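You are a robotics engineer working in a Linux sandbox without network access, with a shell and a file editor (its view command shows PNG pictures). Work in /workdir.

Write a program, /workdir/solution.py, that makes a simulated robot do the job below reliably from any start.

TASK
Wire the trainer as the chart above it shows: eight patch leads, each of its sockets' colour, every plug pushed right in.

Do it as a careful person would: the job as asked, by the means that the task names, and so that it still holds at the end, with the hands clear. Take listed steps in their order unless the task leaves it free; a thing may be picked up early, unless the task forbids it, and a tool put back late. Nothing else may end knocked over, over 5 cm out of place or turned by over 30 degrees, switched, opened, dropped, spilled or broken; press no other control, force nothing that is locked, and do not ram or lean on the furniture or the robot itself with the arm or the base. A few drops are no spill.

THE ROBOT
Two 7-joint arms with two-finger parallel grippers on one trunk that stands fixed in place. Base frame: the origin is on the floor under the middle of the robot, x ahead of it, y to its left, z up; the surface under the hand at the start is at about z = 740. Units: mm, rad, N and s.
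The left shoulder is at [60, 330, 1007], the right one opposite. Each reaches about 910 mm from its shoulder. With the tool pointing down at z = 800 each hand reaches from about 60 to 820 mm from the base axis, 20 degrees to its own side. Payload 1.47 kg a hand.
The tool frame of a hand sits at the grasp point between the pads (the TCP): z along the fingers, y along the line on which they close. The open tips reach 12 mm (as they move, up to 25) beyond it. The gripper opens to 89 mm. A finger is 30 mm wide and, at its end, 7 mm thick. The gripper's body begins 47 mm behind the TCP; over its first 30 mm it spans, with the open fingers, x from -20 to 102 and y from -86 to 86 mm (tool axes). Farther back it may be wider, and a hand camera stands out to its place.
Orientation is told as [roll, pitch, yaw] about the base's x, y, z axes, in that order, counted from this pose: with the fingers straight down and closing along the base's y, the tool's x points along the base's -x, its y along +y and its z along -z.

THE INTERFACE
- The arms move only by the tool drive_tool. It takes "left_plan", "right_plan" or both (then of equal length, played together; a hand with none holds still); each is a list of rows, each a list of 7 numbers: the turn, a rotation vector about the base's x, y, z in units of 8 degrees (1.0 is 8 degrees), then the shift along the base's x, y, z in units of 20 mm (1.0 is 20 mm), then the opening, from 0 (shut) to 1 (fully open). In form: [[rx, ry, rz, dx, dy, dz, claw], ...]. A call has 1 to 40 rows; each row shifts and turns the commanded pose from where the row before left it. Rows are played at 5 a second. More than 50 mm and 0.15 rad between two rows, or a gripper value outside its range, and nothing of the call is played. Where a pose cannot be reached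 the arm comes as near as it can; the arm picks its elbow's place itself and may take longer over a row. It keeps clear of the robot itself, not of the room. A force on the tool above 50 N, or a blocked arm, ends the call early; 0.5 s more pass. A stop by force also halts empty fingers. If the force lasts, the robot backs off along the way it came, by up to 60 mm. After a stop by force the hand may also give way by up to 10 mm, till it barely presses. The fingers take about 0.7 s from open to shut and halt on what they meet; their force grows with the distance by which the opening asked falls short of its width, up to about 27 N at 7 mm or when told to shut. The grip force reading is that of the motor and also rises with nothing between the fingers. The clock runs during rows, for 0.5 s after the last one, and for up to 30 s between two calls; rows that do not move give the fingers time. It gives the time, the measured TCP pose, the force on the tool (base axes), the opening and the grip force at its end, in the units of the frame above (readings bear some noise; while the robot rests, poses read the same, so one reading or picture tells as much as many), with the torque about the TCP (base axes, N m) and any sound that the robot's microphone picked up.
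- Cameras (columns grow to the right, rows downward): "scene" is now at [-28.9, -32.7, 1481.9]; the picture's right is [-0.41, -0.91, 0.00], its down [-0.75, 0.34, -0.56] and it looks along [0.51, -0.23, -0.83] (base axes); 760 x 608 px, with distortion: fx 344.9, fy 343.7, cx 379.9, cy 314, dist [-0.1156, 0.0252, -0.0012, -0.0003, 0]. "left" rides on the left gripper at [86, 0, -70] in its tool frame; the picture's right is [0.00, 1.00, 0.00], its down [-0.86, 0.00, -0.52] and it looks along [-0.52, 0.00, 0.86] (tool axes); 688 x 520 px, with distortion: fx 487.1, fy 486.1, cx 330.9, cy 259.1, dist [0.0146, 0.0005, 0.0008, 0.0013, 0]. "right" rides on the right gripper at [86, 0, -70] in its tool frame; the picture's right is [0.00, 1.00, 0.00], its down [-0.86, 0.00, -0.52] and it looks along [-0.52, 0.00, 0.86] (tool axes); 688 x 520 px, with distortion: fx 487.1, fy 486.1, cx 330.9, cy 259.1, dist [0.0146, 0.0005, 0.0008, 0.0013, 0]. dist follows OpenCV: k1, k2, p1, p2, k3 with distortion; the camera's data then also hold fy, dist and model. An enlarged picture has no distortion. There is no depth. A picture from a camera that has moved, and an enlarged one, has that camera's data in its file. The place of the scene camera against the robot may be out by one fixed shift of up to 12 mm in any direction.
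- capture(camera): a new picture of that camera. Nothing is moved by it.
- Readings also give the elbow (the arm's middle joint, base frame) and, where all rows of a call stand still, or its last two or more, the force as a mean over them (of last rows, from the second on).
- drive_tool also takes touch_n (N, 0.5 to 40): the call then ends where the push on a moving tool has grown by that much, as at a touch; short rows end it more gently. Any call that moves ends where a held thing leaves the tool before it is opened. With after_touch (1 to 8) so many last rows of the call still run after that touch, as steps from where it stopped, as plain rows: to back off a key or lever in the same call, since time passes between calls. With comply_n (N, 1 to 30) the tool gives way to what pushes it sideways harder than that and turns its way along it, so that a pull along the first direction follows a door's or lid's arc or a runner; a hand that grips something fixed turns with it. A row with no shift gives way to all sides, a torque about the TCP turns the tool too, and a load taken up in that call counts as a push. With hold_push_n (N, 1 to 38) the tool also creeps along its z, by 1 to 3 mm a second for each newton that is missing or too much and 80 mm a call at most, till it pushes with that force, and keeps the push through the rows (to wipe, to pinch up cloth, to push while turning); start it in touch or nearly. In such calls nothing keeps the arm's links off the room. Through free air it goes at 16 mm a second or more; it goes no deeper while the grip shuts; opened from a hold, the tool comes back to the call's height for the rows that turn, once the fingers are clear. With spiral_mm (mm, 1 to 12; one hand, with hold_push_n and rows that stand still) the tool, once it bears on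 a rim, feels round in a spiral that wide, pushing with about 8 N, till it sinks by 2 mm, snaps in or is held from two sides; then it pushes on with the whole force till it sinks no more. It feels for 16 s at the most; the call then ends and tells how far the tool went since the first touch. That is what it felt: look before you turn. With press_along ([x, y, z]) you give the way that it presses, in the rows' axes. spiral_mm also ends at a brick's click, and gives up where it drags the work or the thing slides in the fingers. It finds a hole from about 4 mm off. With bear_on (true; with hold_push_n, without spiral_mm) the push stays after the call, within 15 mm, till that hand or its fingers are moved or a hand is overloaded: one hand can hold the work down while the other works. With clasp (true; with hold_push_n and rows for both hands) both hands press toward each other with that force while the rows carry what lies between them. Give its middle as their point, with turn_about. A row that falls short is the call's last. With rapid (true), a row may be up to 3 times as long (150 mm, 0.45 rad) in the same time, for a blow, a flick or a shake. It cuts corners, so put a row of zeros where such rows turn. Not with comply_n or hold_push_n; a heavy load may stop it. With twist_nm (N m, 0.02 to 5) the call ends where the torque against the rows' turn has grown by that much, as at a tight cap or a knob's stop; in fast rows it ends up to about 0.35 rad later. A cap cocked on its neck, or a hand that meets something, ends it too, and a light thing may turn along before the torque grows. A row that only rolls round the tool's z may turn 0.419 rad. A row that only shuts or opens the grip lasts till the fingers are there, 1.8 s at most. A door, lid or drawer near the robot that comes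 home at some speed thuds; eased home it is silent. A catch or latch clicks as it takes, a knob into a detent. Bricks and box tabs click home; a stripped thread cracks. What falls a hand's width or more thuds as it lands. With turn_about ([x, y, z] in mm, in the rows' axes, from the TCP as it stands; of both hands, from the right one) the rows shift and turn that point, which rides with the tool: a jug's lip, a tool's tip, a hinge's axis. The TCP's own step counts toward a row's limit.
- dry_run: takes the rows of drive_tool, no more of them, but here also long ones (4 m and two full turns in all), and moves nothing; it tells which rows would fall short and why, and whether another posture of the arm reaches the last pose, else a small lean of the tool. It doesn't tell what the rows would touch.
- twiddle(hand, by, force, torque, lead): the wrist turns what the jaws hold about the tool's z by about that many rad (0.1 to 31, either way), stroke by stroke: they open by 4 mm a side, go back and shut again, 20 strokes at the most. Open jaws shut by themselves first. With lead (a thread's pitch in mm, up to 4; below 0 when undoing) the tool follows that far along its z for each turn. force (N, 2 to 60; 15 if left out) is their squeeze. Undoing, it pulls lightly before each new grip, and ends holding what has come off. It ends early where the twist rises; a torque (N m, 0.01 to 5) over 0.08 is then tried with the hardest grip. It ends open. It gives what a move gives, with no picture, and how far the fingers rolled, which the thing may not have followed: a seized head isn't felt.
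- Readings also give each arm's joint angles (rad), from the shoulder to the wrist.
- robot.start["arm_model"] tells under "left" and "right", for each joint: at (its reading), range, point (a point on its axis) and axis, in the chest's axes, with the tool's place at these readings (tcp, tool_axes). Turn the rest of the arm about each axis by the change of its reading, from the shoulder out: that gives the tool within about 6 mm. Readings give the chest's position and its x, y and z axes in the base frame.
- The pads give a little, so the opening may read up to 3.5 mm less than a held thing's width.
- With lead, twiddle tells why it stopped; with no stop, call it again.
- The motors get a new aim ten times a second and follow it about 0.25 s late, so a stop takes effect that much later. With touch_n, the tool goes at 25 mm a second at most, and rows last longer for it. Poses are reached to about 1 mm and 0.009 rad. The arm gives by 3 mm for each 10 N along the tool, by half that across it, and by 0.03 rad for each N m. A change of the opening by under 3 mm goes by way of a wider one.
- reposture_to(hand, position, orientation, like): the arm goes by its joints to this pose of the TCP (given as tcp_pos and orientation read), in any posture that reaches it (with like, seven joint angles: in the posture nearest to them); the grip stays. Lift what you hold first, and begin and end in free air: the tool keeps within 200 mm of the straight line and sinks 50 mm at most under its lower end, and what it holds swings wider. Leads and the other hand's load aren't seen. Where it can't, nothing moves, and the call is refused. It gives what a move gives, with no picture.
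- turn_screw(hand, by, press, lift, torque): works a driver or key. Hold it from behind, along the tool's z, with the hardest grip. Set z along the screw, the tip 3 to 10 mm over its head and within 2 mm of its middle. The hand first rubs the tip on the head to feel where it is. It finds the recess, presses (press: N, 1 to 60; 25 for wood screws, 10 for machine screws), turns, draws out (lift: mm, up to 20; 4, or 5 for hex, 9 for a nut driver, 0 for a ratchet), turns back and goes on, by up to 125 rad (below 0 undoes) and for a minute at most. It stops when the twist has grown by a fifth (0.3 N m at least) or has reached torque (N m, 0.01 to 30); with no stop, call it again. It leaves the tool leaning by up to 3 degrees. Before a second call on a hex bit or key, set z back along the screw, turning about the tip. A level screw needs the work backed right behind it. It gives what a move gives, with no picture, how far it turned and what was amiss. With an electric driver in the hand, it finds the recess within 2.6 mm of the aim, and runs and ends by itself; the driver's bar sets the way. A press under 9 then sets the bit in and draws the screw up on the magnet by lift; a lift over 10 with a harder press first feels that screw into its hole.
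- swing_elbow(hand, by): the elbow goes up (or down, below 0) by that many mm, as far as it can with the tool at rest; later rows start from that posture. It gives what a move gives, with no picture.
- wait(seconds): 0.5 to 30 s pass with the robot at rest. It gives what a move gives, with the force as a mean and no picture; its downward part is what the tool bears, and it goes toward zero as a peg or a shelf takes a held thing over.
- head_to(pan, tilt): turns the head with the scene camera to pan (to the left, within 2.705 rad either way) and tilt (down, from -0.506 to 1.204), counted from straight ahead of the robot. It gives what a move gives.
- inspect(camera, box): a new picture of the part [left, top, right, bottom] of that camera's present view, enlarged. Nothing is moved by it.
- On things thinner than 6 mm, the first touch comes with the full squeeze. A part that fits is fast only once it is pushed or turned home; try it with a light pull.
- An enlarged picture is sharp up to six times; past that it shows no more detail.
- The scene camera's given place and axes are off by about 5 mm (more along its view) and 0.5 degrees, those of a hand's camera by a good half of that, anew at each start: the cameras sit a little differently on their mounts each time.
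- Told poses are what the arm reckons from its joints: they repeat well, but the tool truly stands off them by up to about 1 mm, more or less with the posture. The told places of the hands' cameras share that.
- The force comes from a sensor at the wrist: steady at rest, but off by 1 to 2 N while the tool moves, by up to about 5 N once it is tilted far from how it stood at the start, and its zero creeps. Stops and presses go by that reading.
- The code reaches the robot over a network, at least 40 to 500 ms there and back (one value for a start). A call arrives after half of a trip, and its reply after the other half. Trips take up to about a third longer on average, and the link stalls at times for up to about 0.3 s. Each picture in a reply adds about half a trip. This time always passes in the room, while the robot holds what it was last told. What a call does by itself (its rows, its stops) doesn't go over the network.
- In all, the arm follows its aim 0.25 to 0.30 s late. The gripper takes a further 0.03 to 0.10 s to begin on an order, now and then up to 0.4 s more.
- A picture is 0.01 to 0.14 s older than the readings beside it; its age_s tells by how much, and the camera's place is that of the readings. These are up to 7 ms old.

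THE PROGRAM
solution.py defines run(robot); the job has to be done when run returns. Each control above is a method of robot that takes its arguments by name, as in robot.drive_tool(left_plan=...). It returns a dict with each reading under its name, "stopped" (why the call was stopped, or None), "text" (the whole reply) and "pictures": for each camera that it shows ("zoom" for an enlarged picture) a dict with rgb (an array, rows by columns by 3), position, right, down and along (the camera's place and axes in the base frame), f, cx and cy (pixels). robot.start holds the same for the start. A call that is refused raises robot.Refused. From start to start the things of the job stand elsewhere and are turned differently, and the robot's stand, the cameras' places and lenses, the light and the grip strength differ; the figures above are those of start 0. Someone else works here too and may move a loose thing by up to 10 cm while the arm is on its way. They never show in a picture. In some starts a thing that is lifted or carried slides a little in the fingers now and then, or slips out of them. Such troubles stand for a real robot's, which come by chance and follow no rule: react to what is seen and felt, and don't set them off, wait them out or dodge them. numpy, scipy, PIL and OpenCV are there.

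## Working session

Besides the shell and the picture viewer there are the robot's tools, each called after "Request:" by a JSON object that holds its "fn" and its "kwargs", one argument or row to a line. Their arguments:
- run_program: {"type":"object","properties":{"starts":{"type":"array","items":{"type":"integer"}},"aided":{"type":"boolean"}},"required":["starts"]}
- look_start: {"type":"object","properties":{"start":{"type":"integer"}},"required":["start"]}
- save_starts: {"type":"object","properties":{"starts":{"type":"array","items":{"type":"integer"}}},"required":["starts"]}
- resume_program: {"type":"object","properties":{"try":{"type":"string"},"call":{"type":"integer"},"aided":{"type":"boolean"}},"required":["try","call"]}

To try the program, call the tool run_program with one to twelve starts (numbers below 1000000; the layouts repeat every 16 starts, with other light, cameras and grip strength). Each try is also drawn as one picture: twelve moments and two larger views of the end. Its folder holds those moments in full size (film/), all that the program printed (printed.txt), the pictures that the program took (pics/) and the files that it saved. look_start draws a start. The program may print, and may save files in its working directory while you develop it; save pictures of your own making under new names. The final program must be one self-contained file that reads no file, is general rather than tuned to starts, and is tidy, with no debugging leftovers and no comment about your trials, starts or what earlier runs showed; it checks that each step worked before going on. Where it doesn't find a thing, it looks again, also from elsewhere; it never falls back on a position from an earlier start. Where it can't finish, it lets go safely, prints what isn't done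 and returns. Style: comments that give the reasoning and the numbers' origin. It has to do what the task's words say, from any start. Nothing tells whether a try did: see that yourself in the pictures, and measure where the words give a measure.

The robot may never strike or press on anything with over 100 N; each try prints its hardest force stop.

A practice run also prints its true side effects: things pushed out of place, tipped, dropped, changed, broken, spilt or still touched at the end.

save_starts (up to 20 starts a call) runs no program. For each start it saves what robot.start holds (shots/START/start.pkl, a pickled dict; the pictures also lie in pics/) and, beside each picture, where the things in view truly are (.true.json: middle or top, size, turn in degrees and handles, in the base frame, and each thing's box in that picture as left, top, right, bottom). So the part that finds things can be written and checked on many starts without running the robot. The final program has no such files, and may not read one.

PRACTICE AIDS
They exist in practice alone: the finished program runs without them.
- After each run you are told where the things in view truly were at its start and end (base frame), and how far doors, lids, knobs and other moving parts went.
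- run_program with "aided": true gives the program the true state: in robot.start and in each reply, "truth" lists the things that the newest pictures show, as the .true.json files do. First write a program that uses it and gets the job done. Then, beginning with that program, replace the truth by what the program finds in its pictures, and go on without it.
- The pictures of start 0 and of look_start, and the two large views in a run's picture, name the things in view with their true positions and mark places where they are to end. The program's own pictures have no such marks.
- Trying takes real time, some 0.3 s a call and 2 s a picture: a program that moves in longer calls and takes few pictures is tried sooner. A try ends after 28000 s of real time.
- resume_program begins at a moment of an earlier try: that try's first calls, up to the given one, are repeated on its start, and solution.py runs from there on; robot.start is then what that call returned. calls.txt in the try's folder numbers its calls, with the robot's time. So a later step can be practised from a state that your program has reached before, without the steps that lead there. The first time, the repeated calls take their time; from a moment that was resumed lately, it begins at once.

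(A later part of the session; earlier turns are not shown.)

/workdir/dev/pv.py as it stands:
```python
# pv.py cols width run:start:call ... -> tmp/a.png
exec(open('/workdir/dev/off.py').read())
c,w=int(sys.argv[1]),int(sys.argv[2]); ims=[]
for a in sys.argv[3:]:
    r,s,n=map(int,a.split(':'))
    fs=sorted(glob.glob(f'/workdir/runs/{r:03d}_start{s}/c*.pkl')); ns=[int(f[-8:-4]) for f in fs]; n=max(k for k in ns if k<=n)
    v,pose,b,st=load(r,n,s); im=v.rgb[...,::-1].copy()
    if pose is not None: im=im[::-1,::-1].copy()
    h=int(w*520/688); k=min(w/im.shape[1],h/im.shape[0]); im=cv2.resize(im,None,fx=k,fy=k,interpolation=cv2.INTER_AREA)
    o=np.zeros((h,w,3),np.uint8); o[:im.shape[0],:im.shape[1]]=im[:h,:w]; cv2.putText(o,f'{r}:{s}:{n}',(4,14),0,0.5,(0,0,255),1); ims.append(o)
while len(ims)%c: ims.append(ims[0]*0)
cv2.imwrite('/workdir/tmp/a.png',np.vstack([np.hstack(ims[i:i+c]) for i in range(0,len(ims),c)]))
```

```bash
cd /workdir; python dev/pv.py 3 520 17:3:231 17:3:240 17:4:256 17:12:279 17:14:301 17:3:129; grep -h -E "force on the tool passed|50 N" runs/017_start{0,2}/log.txt | cut -c1-260
```

```text
[415 877s 1502r]     drive_tool right 1.8s 3.3r [ 305.3 -230.1  765.5] F [-0.1 -0.2  0.5] w 12.1 q [ 1.56 -0.7  -1.44  2.88 -1.15  0.78  2.48] stopped in row 5 (right hand): the force on the tool passed its limit at 50 N (the readings are from after the stop);
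[416 879s 1504r]     drive_tool right 1.5s 2.2r [ 305.3 -230.   765.5] F [ 0.  -0.2  0.4] w 13.7 q [ 1.56 -0.7  -1.44  2.88 -1.15  0.78  2.48]  ["right joints allow a turn about the tool's z of: [1.047, -5.585]", 'stops so far: 1, the hardest at 50 N']
[417 880s 1506r]     drive_tool right 1.0s 2.1r [ 305.2 -230.1  768.1] F [ 0.  -0.3  0.3] w 13.7 q [ 1.54 -0.71 -1.42  2.88 -1.14  0.79  2.47]  ["right joints allow a turn about the tool's z of: [1.047, -5.585]", 'stops so far: 1, the hardest at 50 N']
[419 881s 1513r]     drive_tool right 3.5s 5.7r [ 306.5 -233.   773.7] F [-0.3  0.1  0.1] w 13.7 q [ 1.31 -1.08 -1.71  2.84 -0.97  0.79  1.91]  ["right joints allow a turn about the tool's z of: [2.269, -5.236]", 'stops so far: 1, the hardest at 50 N']
[420 885s 1515r]     drive_tool right 1.5s 2.3r [ 306.6 -232.4  770.3] F [-0.3  0.2  0.8] w 13.7 q [ 1.32 -1.08 -1.73  2.84 -0.99  0.79  1.92] stopped in row 3 (right hand): TOUCH ["right joints allow a turn about the tool's z of: [2.269, -5.236]", 'stops so f
[422 886s 1519r]     drive_tool right 2.2s 1.9r [ 306.4 -232.9  770.2] F [-0.3  0.   0. ] w 12.1 q [ 1.32 -1.08 -1.73  2.84 -0.99  0.79  1.92]  ["right joints allow a turn about the tool's z of: [2.269, -5.236]", 'stops so far: 1, the hardest at 50 N']
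[423 888s 1521r]     drive_tool right 1.3s 2.1r [ 306.  -232.9  793. ] F [-0.4 -0.1 -0.1] w 12.1 q [ 1.25 -1.1  -1.61  2.85 -0.9   0.85  1.91]  ["right joints allow a turn about the tool's z of: [2.094, -5.236]", 'stops so far: 1, the hardest at 50 N']
[424 890s 1532r]     drive_tool right 6.2s 11.0r [ 299.3 -276.   917.4] F [-0.2 -0.1 -0.1] w 12.1 q [ 1.02 -1.31 -1.11  2.74 -0.55  1.32  1.87]  ["right joints allow a turn about the tool's z of: [2.094, -5.411]", 'stops so far: 1, the hardest at 50 N']
[425 896s 1536r]     reposture_to right 2.5s 4.4r [ 304.  -359.3  941.2] F [-0.3 -0.5 -0.3] w 12.1 q [ 0.83 -0.22 -1.32  2.32  0.28  1.68  2.21]  ['stops so far: 1, the hardest at 50 N']
[426 898s 1540r]     reposture_to right 1.9s 3.5r [ 380.6 -385.8  963.7] F [-0.5 -0.5  0.3] w 12.1 q [ 0.81  0.27 -1.48  2.11  0.67  1.85  2.43]  ['stops so far: 1, the hardest at 50 N']
[427 900s 1542r]     reposture_to right 1.5s 2.6r [ 475.1 -393.8  976.4] F [-0.4  0.3  0.2] w 12.1 q [ 0.79  0.74 -1.62  1.9   1.04  2.    2.64]  ['stops so far: 1, the hardest at 50 N']
[428 902s 1544r]     drive_tool right 1.6s 2.3r [ 515.5 -393.7  941.6] F [-0.3  0.   0.3] w 12.1 q [ 0.67  0.8  -1.46  1.82  1.13  1.94  2.67]  ["right joints allow a turn about the tool's z of: [0.349, -5.934]", 'stops so far: 1, the hardest at 50 N']
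[430 903s 1549r]     drive_tool right 2.1s 3.1r [ 510.9 -364.6  912. ] F [-0.6 -0.1  0.2] w 12.1 q [ 0.61  0.84 -1.34  1.78  1.13  2.    2.67]  ["right joints allow a turn about the tool's z of: [0.349, -5.934]", 'stops so far: 1, the hardest at 50 N']
[431 906s 1552r]     drive_tool right 2.4s 3.2r [ 517.1 -365.5  906.1] F [-1.6 -0.1  0.9] w 12.1 q [ 0.59  0.85 -1.32  1.76  1.14  1.99  2.67] stopped in row 8 (right hand): TOUCH ["right joints allow a turn about the tool's z of: [0.349, -5.934]", 'stops so f
[432 908s 1553r]     drive_tool right 1.0s 1.1r [ 513.5 -365.1  908.8] F [-0.4  0.   0.6] w 12.1 q [ 0.6   0.84 -1.33  1.77  1.13  1.99  2.67]  ["right joints allow a turn about the tool's z of: [0.349, -5.934]", 'stops so far: 1, the hardest at 50 N']
[433 909s 1554r]     drive_tool right 1.0s 1.2r [ 514.4 -366.6  909.9] F [-0.2  0.   0. ] w 12.1 q [ 0.59  0.84 -1.33  1.77  1.13  1.99  2.67]  ["right joints allow a turn about the tool's z of: [0.349, -5.934]", 'stops so far: 1, the hardest at 50 N']
[434 910s 1557r]     drive_tool right 1.9s 2.6r [ 518.3 -367.   907. ] F [-0.8 -0.5  0.9] w 12.1 q [ 0.58  0.85 -1.31  1.75  1.14  1.99  2.67] stopped in row 6 (right hand): TOUCH ["right joints allow a turn about the tool's z of: [0.349, -5.934]", 'stops so f
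[435 912s 1558r]     drive_tool right 1.0s 1.2r [ 515.1 -366.4  908.9] F [-0.4 -0.2  0.2] w 12.1 q [ 0.59  0.84 -1.32  1.76  1.13  1.99  2.67]  ["right joints allow a turn about the tool's z of: [0.349, -5.934]", 'stops so far: 1, the hardest at 50 N']
[436 913s 1560r]     drive_tool right 1.0s 1.5r [ 513.5 -363.4  907.9] F [-0.4  0.   0.2] w 12.1 q [ 0.61  0.84 -1.33  1.78  1.13  1.98  2.67]  ["right joints allow a turn about the tool's z of: [0.349, -5.934]", 'stops so far: 1, the hardest at 50 N']
[437 914s 1562r]     drive_tool right 1.8s 2.5r [ 516.  -364.4  904.8] F [-1.  -0.2  0.1] w 12.1 q [ 0.59  0.85 -1.31  1.76  1.13  1.99  2.67] stopped in row 5 (right hand): TOUCH ["right joints allow a turn about the tool's z of: [0.349, -5.934]", 'stops so f
[438 916s 1563r]     drive_tool right 1.0s 1.4r [ 513.3 -363.9  908. ] F [-0.3 -0.3  0.1] w 12.1 q [ 0.6   0.84 -1.32  1.77  1.12  1.99  2.67]  ["right joints allow a turn about the tool's z of: [0.349, -5.934]", 'stops so far: 1, the hardest at 50 N']
[439 917s 1565r]     drive_tool right 1.0s 1.4r [ 514.4 -364.1  910.2] F [-0.4 -0.2  0.2] w 12.1 q [ 0.59  0.84 -1.32  1.76  1.12  1.99  2.68]  ["right joints allow a turn about the tool's z of: [0.349, -5.934]", 'stops so far: 1, the hardest at 50 N']
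[440 918s 1567r]     drive_tool right 1.8s 2.4r [ 518.  -363.9  906.6] F [-1.1  0.   0.5] w 12.1 q [ 0.58  0.84 -1.31  1.75  1.13  1.99  2.68] stopped in row 5 (right hand): TOUCH ["right joints allow a turn about the tool's z of: [0.349, -5.934]", 'stops so f
[441 919s 1569r]     drive_tool right 1.1s 1.4r [ 514.9 -363.5  909.9] F [-0.4 -0.1  0.2] w 12.1 q [ 0.59  0.83 -1.32  1.76  1.12  1.99  2.68]  ["right joints allow a turn about the tool's z of: [0.349, -5.934]", 'stops so far: 1, the hardest at 50 N']
[442 920s 1570r]     drive_tool right 1.0s 1.7r [ 512.9 -366.2  907.8] F [0.1 0.1 0.2] w 12.1 q [ 0.59  0.83 -1.32  1.77  1.12  1.98  2.67]  ["right joints allow a turn about the tool's z of: [0.349, -5.934]", 'stops so far: 1, the hardest at 50 N']
[443 922s 1573r]     drive_tool right 1.9s 2.8r [ 516.  -366.1  905.1] F [-1.4  0.1  0.7] w 12.1 q [ 0.58  0.84 -1.3   1.76  1.13  1.98  2.67] stopped in row 5 (right hand): TOUCH ["right joints allow a turn about the tool's z of: [0.349, -5.934]", 'stops so f
[444 923s 1575r]     drive_tool right 1.0s 1.6r [ 512.9 -366.4  907.9] F [-0.3 -0.2  0.2] w 12.1 q [ 0.59  0.83 -1.31  1.77  1.12  1.98  2.67]  ["right joints allow a turn about the tool's z of: [0.349, -5.934]", 'stops so far: 1, the hardest at 50 N']
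[445 924s 1578r]     drive_tool right 1.3s 3.7r [ 520.2 -395.3  943.4] F [-0.4  0.1  0.2] w 12.1 q [ 0.48  0.81 -1.3   1.64  1.08  2.06  2.7 ]  ["right joints allow a turn about the tool's z of: [0.349, -5.934]", 'stops so far: 1, the hardest at 50 N']
[447 926s 1583r]     drive_tool right 2.4s 3.5r [ 502.4 -358.7  913. ] F [ 0.  -0.1 -0.2] w 12.1 q [ 0.99  0.76 -1.61  2.11  1.2   1.7   2.66]  ["right joints allow a turn about the tool's z of: [0.349, -5.934]", 'stops so far: 1, the hardest at 50 N']
[448 928s 1590r]     drive_tool right 3.0s 6.5r [ 514.4 -358.1  899.7] F [-3.9  0.   2.7] w 12.1 q [ 0.93  0.78 -1.54  2.08  1.23  1.68  2.66]  ["right joints allow a turn about the tool's z of: [0.349, -5.934]", 'stops so far: 1, the hardest at 50 N']
[449 931s 1591r]     drive_tool right 1.2s 1.5r [ 516.1 -358.3  898.5] F [-8.5  0.6  6. ] w 12.1 q [ 0.92  0.78 -1.52  2.07  1.23  1.69  2.66]  ["right joints allow a turn about the tool's z of: [0.349, -5.934]", 'stops so far: 1, the hardest at 50 N']
[450 932s 1593r]     drive_tool right 1.2s 1.5r [ 519.3 -358.3  895.5] F [-8.9  1.5  6.7] w 12.1 q [ 0.9   0.78 -1.5   2.06  1.24  1.68  2.66]  ["right joints allow a turn about the tool's z of: [0.349, -5.934]", 'heard: snap', 'stops so far: 1, the hardest at
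[451 934s 1594r]     drive_tool right 1.1s 1.3r [ 519.6 -358.6  895.6] F [-17.1   3.   13.6] w 12.1 q [ 0.89  0.78 -1.5   2.05  1.23  1.69  2.66]  ["right joints allow a turn about the tool's z of: [0.349, -5.934]", 'stops so far: 1, the hardest at 50 N']
[452 935s 1596r]     drive_tool right 1.2s 1.7r [ 519.3 -358.2  895.5] F [-5.4 -0.5  3.8] w 12.1 q [ 0.91  0.78 -1.51  2.06  1.24  1.68  2.66]  ["right joints allow a turn about the tool's z of: [0.349, -5.934]", 'stops so far: 1, the hardest at 50 N']
[453 936s 1598r]     drive_tool right 1.6s 1.7r [ 519.3 -358.2  895.6] F [ 0.  -0.1  0.4] w 17.3 q [ 0.91  0.78 -1.51  2.06  1.23  1.68  2.67]  ["right joints allow a turn about the tool's z of: [0.349, -5.934]", 'stops so far: 1, the hardest at 50 N']
[454 937s 1599r]     drive_tool right 1.6s 1.3r [ 516.  -388.9  940. ] F [-0.1 -0.1  0.5] w 17.3 q [ 0.86  0.72 -1.57  1.99  1.15  1.74  2.68]  ["right joints allow a turn about the tool's z of: [0.349, -5.934]", 'stops so far: 1, the hardest at 50 N']
[456 939s 1601r]     drive_tool right 2.1s 1.2r [ 508.6 -414.9 1026.6] F [-0.2  0.   0.2] w 25.9 q [ 0.83  0.63 -1.67  1.82  1.04  1.89  2.77]  ["right joints allow a turn about the tool's z of: [0.349, -6.109]", 'stops so far: 1, the hardest at 50 N']
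[458 941s 1604r]     reposture_to right 2.4s 1.6r [ 516.8 -213.3 1123.2] F [ 0.3 -0.9  0.3] w 25.9 q [ 1.11  0.67 -1.47  1.16  0.55  2.08  2.62]  ['stops so far: 1, the hardest at 50 N']
[459 944s 1605r]     drive_tool right 1.6s 1.0r [ 516.8 -213.3 1123.1] F [ 0.1 -0.7  0. ] w 88.7 q [ 1.11  0.67 -1.47  1.16  0.55  2.07  2.62]  ["right joints allow a turn about the tool's z of: [0.698, -5.934]", 'stops so far: 1, the hardest at 50 N']
[461 945s 1607r]     drive_tool right 1.7s 0.8r [ 516.8 -213.3 1123.1] F [ 0.1 -0.7  0.2] w 25.6 q [ 1.11  0.67 -1.47  1.16  0.55  2.07  2.62]  ["right joints allow a turn about the tool's z of: [0.698, -5.934]", 'stops so far: 1, the hardest at 50 N']
[462 947s 1609r]     reposture_to right 2.6s 1.8r [ 357.2 -801.5 1088.4] F [ 0.2 -0.5  0.6] w 25.6 q [-0.17  1.01 -1.82  1.24  1.08  1.95  1.57]  ['stops so far: 1, the hardest at 50 N']
[337 689s 1143r]     drive_tool left 1.9s 4.7r [267.9 199.8 768.6] F [-0.4  0.6  0.1] w 12.0 q [ 1.09 -0.21 -0.44  2.92 -0.61  0.61  2.5 ] stopped in row 5 (left hand): the force on the tool passed its limit at 50 N (the readings are from after the stop); the 
[338 691s 1145r]     drive_tool left 1.6s 1.9r [267.8 200.2 768.5] F [-0.5  0.4  0.2] w 14.0 q [ 1.09 -0.21 -0.44  2.92 -0.61  0.61  2.5 ]  ["left joints allow a turn about the tool's z of: [5.934, -0.524]", 'stops so far: 1, the hardest at 50 N']
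[339 693s 1146r]     drive_tool left 0.9s 0.9r [267.6 200.1 771.7] F [-0.6  0.4  0.3] w 14.0 q [ 1.09 -0.23 -0.44  2.92 -0.6   0.63  2.5 ]  ["left joints allow a turn about the tool's z of: [5.934, -0.524]", 'stops so far: 1, the hardest at 50 N']
[341 694s 1153r]     drive_tool left 4.4s 4.8r [272.1 218.3 774.2] F [-0.4 -0.3  0.4] w 14.0 q [ 1.18 -0.61 -1.39  3.03 -0.27  0.47  1.46]  ["left joints allow a turn about the tool's z of: [5.236, -2.269]", 'stops so far: 1, the hardest at 50 N']
[342 698s 1156r]     drive_tool left 1.6s 2.4r [272.2 218.5 769.4] F [-0.8  0.1  1.3] w 14.0 q [ 1.22 -0.6  -1.42  3.03 -0.26  0.44  1.44] stopped in row 4 (left hand): TOUCH ["left joints allow a turn about the tool's z of: [5.236, -2.269]", 'stops so far: 1,
[344 700s 1159r]     drive_tool left 1.6s 1.8r [272.1 218.5 769.4] F [-0.7  0.3  0.3] w 12.0 q [ 1.22 -0.6  -1.42  3.03 -0.26  0.44  1.44]  ["left joints allow a turn about the tool's z of: [5.236, -2.269]", 'stops so far: 1, the hardest at 50 N']
[345 701s 1163r]     drive_tool left 1.9s 3.7r [271.7 217.  794.5] F [-0.4  0.2  0.2] w 12.0 q [ 1.05 -0.68 -1.24  3.03 -0.28  0.57  1.51]  ["left joints allow a turn about the tool's z of: [5.236, -2.094]", 'stops so far: 1, the hardest at 50 N']
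[346 703s 1178r]     drive_tool left 5.8s 15.2r [264.8 214.7 919.1] F [-0.5  0.4 -0.1] w 12.0 q [ 0.84 -1.08 -0.79  2.9  -0.18  1.11  1.76]  ["left joints allow a turn about the tool's z of: [5.585, -2.793]", 'stops so far: 1, the hardest at 50 N']
[347 709s 1185r]     reposture_to left 2.4s 7.2r [290.4 257.3 880. ] F [-0.4 -0.1  0.3] w 12.0 q [ 1.14 -0.22 -1.31  2.52  0.36  1.41  2.25]  ['stops so far: 1, the hardest at 50 N']
[348 711s 1192r]     reposture_to left 1.9s 6.6r [320.1 274.8 882.9] F [-0.7  0.1  0.2] w 12.0 q [ 1.16 -0.01 -1.4   2.42  0.48  1.49  2.38]  ['stops so far: 1, the hardest at 50 N']
[349 713s 1196r]     reposture_to left 1.6s 4.1r [375.3 298.2 909.5] F [-0.2  0.5 -0.2] w 12.0 q [ 1.35  0.3  -1.67  2.28  0.67  1.61  2.58]  ['stops so far: 1, the hardest at 50 N']
[350 715s 1199r]     reposture_to left 1.3s 3.4r [433.4 297.5 980.3] F [-0.7  0.  -0.2] w 12.0 q [ 1.52  0.54 -1.93  2.14  0.82  1.7   2.83]  ['stops so far: 1, the hardest at 50 N']
[351 716s 1202r]     drive_tool left 1.5s 3.3r [473.4 297.2 951.5] F [-0.7  0.4  0.1] w 12.0 q [ 1.26  0.48 -1.62  2.05  0.83  1.6   2.85]  ["left joints allow a turn about the tool's z of: [6.109, -0.349]", 'stops so far: 1, the hardest at 50 N']
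[353 718s 1208r]     drive_tool left 2.1s 4.0r [458.3 274.8 913.3] F [-0.4  0.2 -0.3] w 12.0 q [ 1.42  0.53 -1.69  2.21  0.92  1.49  2.82]  ["left joints allow a turn about the tool's z of: [6.109, -0.349]", 'stops so far: 1, the hardest at 50 N']
[354 720s 1217r]     drive_tool left 3.7s 8.9r [471.2 274.3 901.3] F [-0.9  0.1  0.2] w 12.0 q [ 1.31  0.52 -1.56  2.17  0.93  1.46  2.82] stopped in row 11 (left hand): TOUCH ["left joints allow a turn about the tool's z of: [6.109, -0.349]", 'stops so far: 1
[355 723s 1219r]     drive_tool left 1.2s 2.5r [472.3 274.7 900. ] F [-5.6 -0.3  7.1] w 12.0 q [ 1.29  0.52 -1.54  2.16  0.93  1.46  2.81]  ["left joints allow a turn about the tool's z of: [6.109, -0.349]", 'stops so far: 1, the hardest at 50 N']
[356 725s 1222r]     drive_tool left 1.2s 2.7r [475.3 274.8 897.4] F [-6.2 -1.   6.1] w 12.0 q [ 1.26  0.52 -1.51  2.15  0.93  1.46  2.81]  ["left joints allow a turn about the tool's z of: [6.109, -0.349]", 'heard: snap', 'stops so far: 1, the hardest at 50 N
[357 726s 1225r]     drive_tool left 1.1s 3.2r [476.  275.7 896.9] F [-13.   -1.8  13.7] w 12.0 q [ 1.23  0.53 -1.5   2.14  0.93  1.47  2.81]  ["left joints allow a turn about the tool's z of: [6.109, -0.349]", 'stops so far: 1, the hardest at 50 N']
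[358 727s 1228r]     drive_tool left 1.2s 2.7r [475.2 275.  896.8] F [ 0.6  0.2 -0.2] w 12.0 q [ 1.28  0.52 -1.53  2.16  0.93  1.45  2.81]  ["left joints allow a turn about the tool's z of: [6.109, -0.349]", 'stops so far: 1, the hardest at 50 N']
[359 728s 1230r]     drive_tool left 1.2s 1.9r [475.2 275.  896.8] F [-0.6  0.2  0.4] w 16.8 q [ 1.28  0.52 -1.53  2.16  0.94  1.45  2.81]  ["left joints allow a turn about the tool's z of: [6.109, -0.349]", 'stops so far: 1, the hardest at 50 N']
[360 729s 1231r]     drive_tool left 1.6s 1.6r [482.5 300.  945.7] F [-0.7  0.1  0.1] w 16.8 q [ 1.26  0.48 -1.61  2.06  0.85  1.55  2.85]  ["left joints allow a turn about the tool's z of: [6.109, -0.349]", 'stops so far: 1, the hardest at 50 N']
[362 731s 1234r]     drive_tool left 2.0s 1.4r [ 478.1  319.1 1035.8] F [-0.3  0.2  0.3] w 26.0 q [ 1.32  0.43 -1.79  1.89  0.75  1.75  2.93]  ["left joints allow a turn about the tool's z of: [6.109, -0.349]", 'stops so far: 1, the hardest at 50 N']
[364 733s 1237r]     reposture_to left 2.2s 1.6r [ 466.1  450.7 1125.5] F [-0.3  0.6  0.4] w 26.0 q [ 0.9   0.69 -1.77  1.43  0.5   2.01  2.34]  ['stops so far: 1, the hardest at 50 N']
[365 735s 1239r]     drive_tool left 1.4s 1.6r [ 466.1  450.6 1125.5] F [-0.5  0.2  0.2] w 88.8 q [ 0.9   0.69 -1.77  1.43  0.49  2.01  2.34]  ["left joints allow a turn about the tool's z of: [5.76, -1.222]", 'stops so far: 1, the hardest at 50 N']
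[367 736s 1241r]     drive_tool left 2.0s 1.1r [ 466.1  450.6 1125.5] F [-0.6  0.3  0.1] w 25.6 q [ 0.9   0.69 -1.77  1.43  0.49  2.01  2.34]  ["left joints allow a turn about the tool's z of: [5.76, -1.222]", 'stops so far: 1, the hardest at 50 N']
[368 738s 1244r]     reposture_to left 2.6s 2.7r [ 306.1  828.8 1090.2] F [-0.4 -0.2  0. ] w 25.6 q [-0.24  0.84 -1.62  1.25  0.87  1.82  1.54]  ['stops so far: 1, the hardest at 50 N']
```

View /workdir/tmp/a.png

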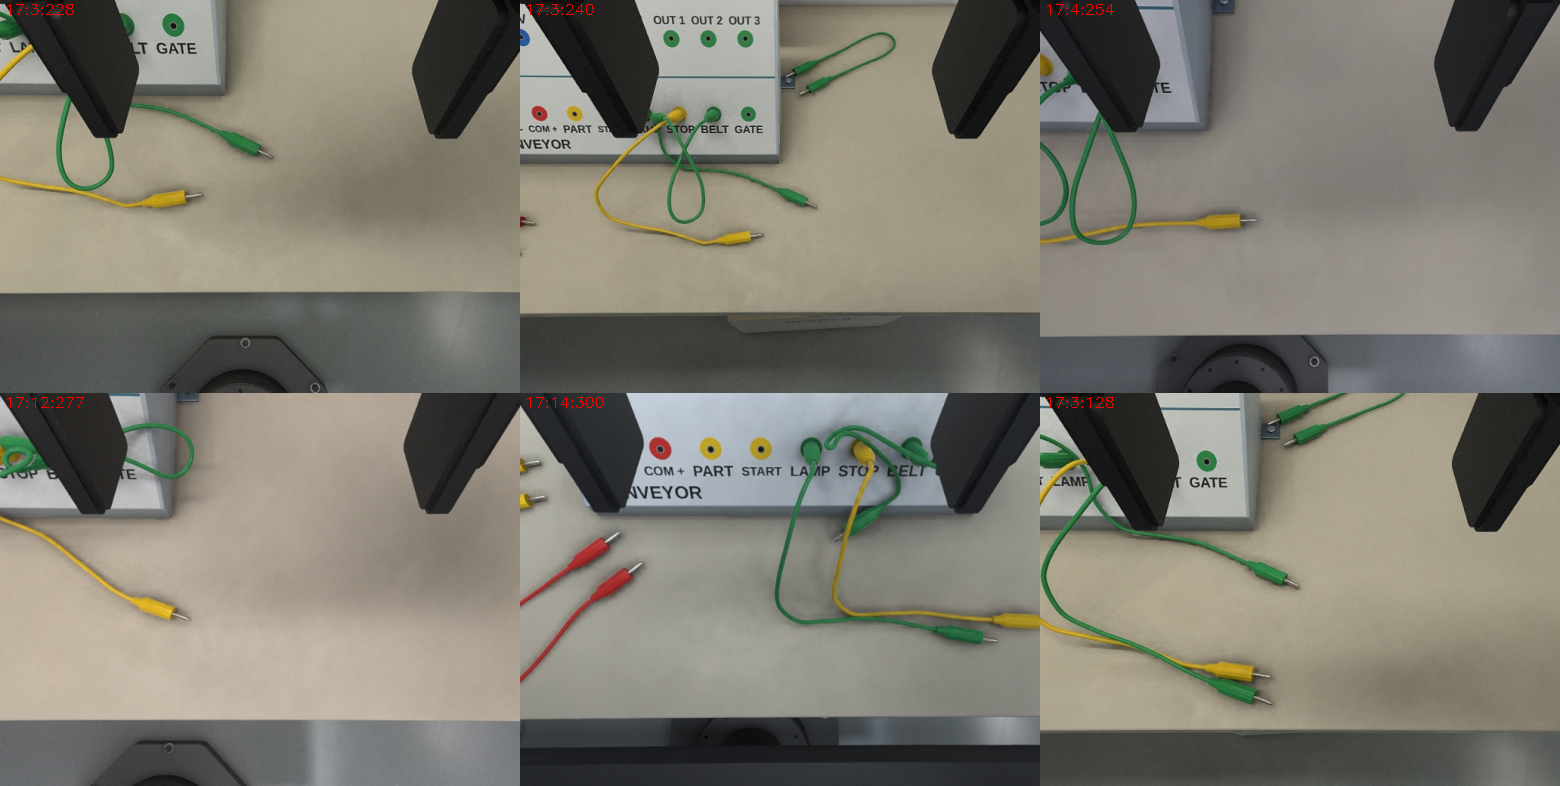

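```bash
cd /workdir; ls; wc -l src/*.py
```

```text
build.sh
dev
pics
runs
shots
solution.py
src
src_v1
src_v2
src_v3
src_v4
start0
tmp
   115 src/10_geometry.py
   138 src/20_arm.py
   143 src/30_camera.py
   141 src/40_trainer.py
   276 src/45_plugs.py
   303 src/50_rig.py
   278 src/55_plans.py
   904 src/60_job.py
  2298 total
```

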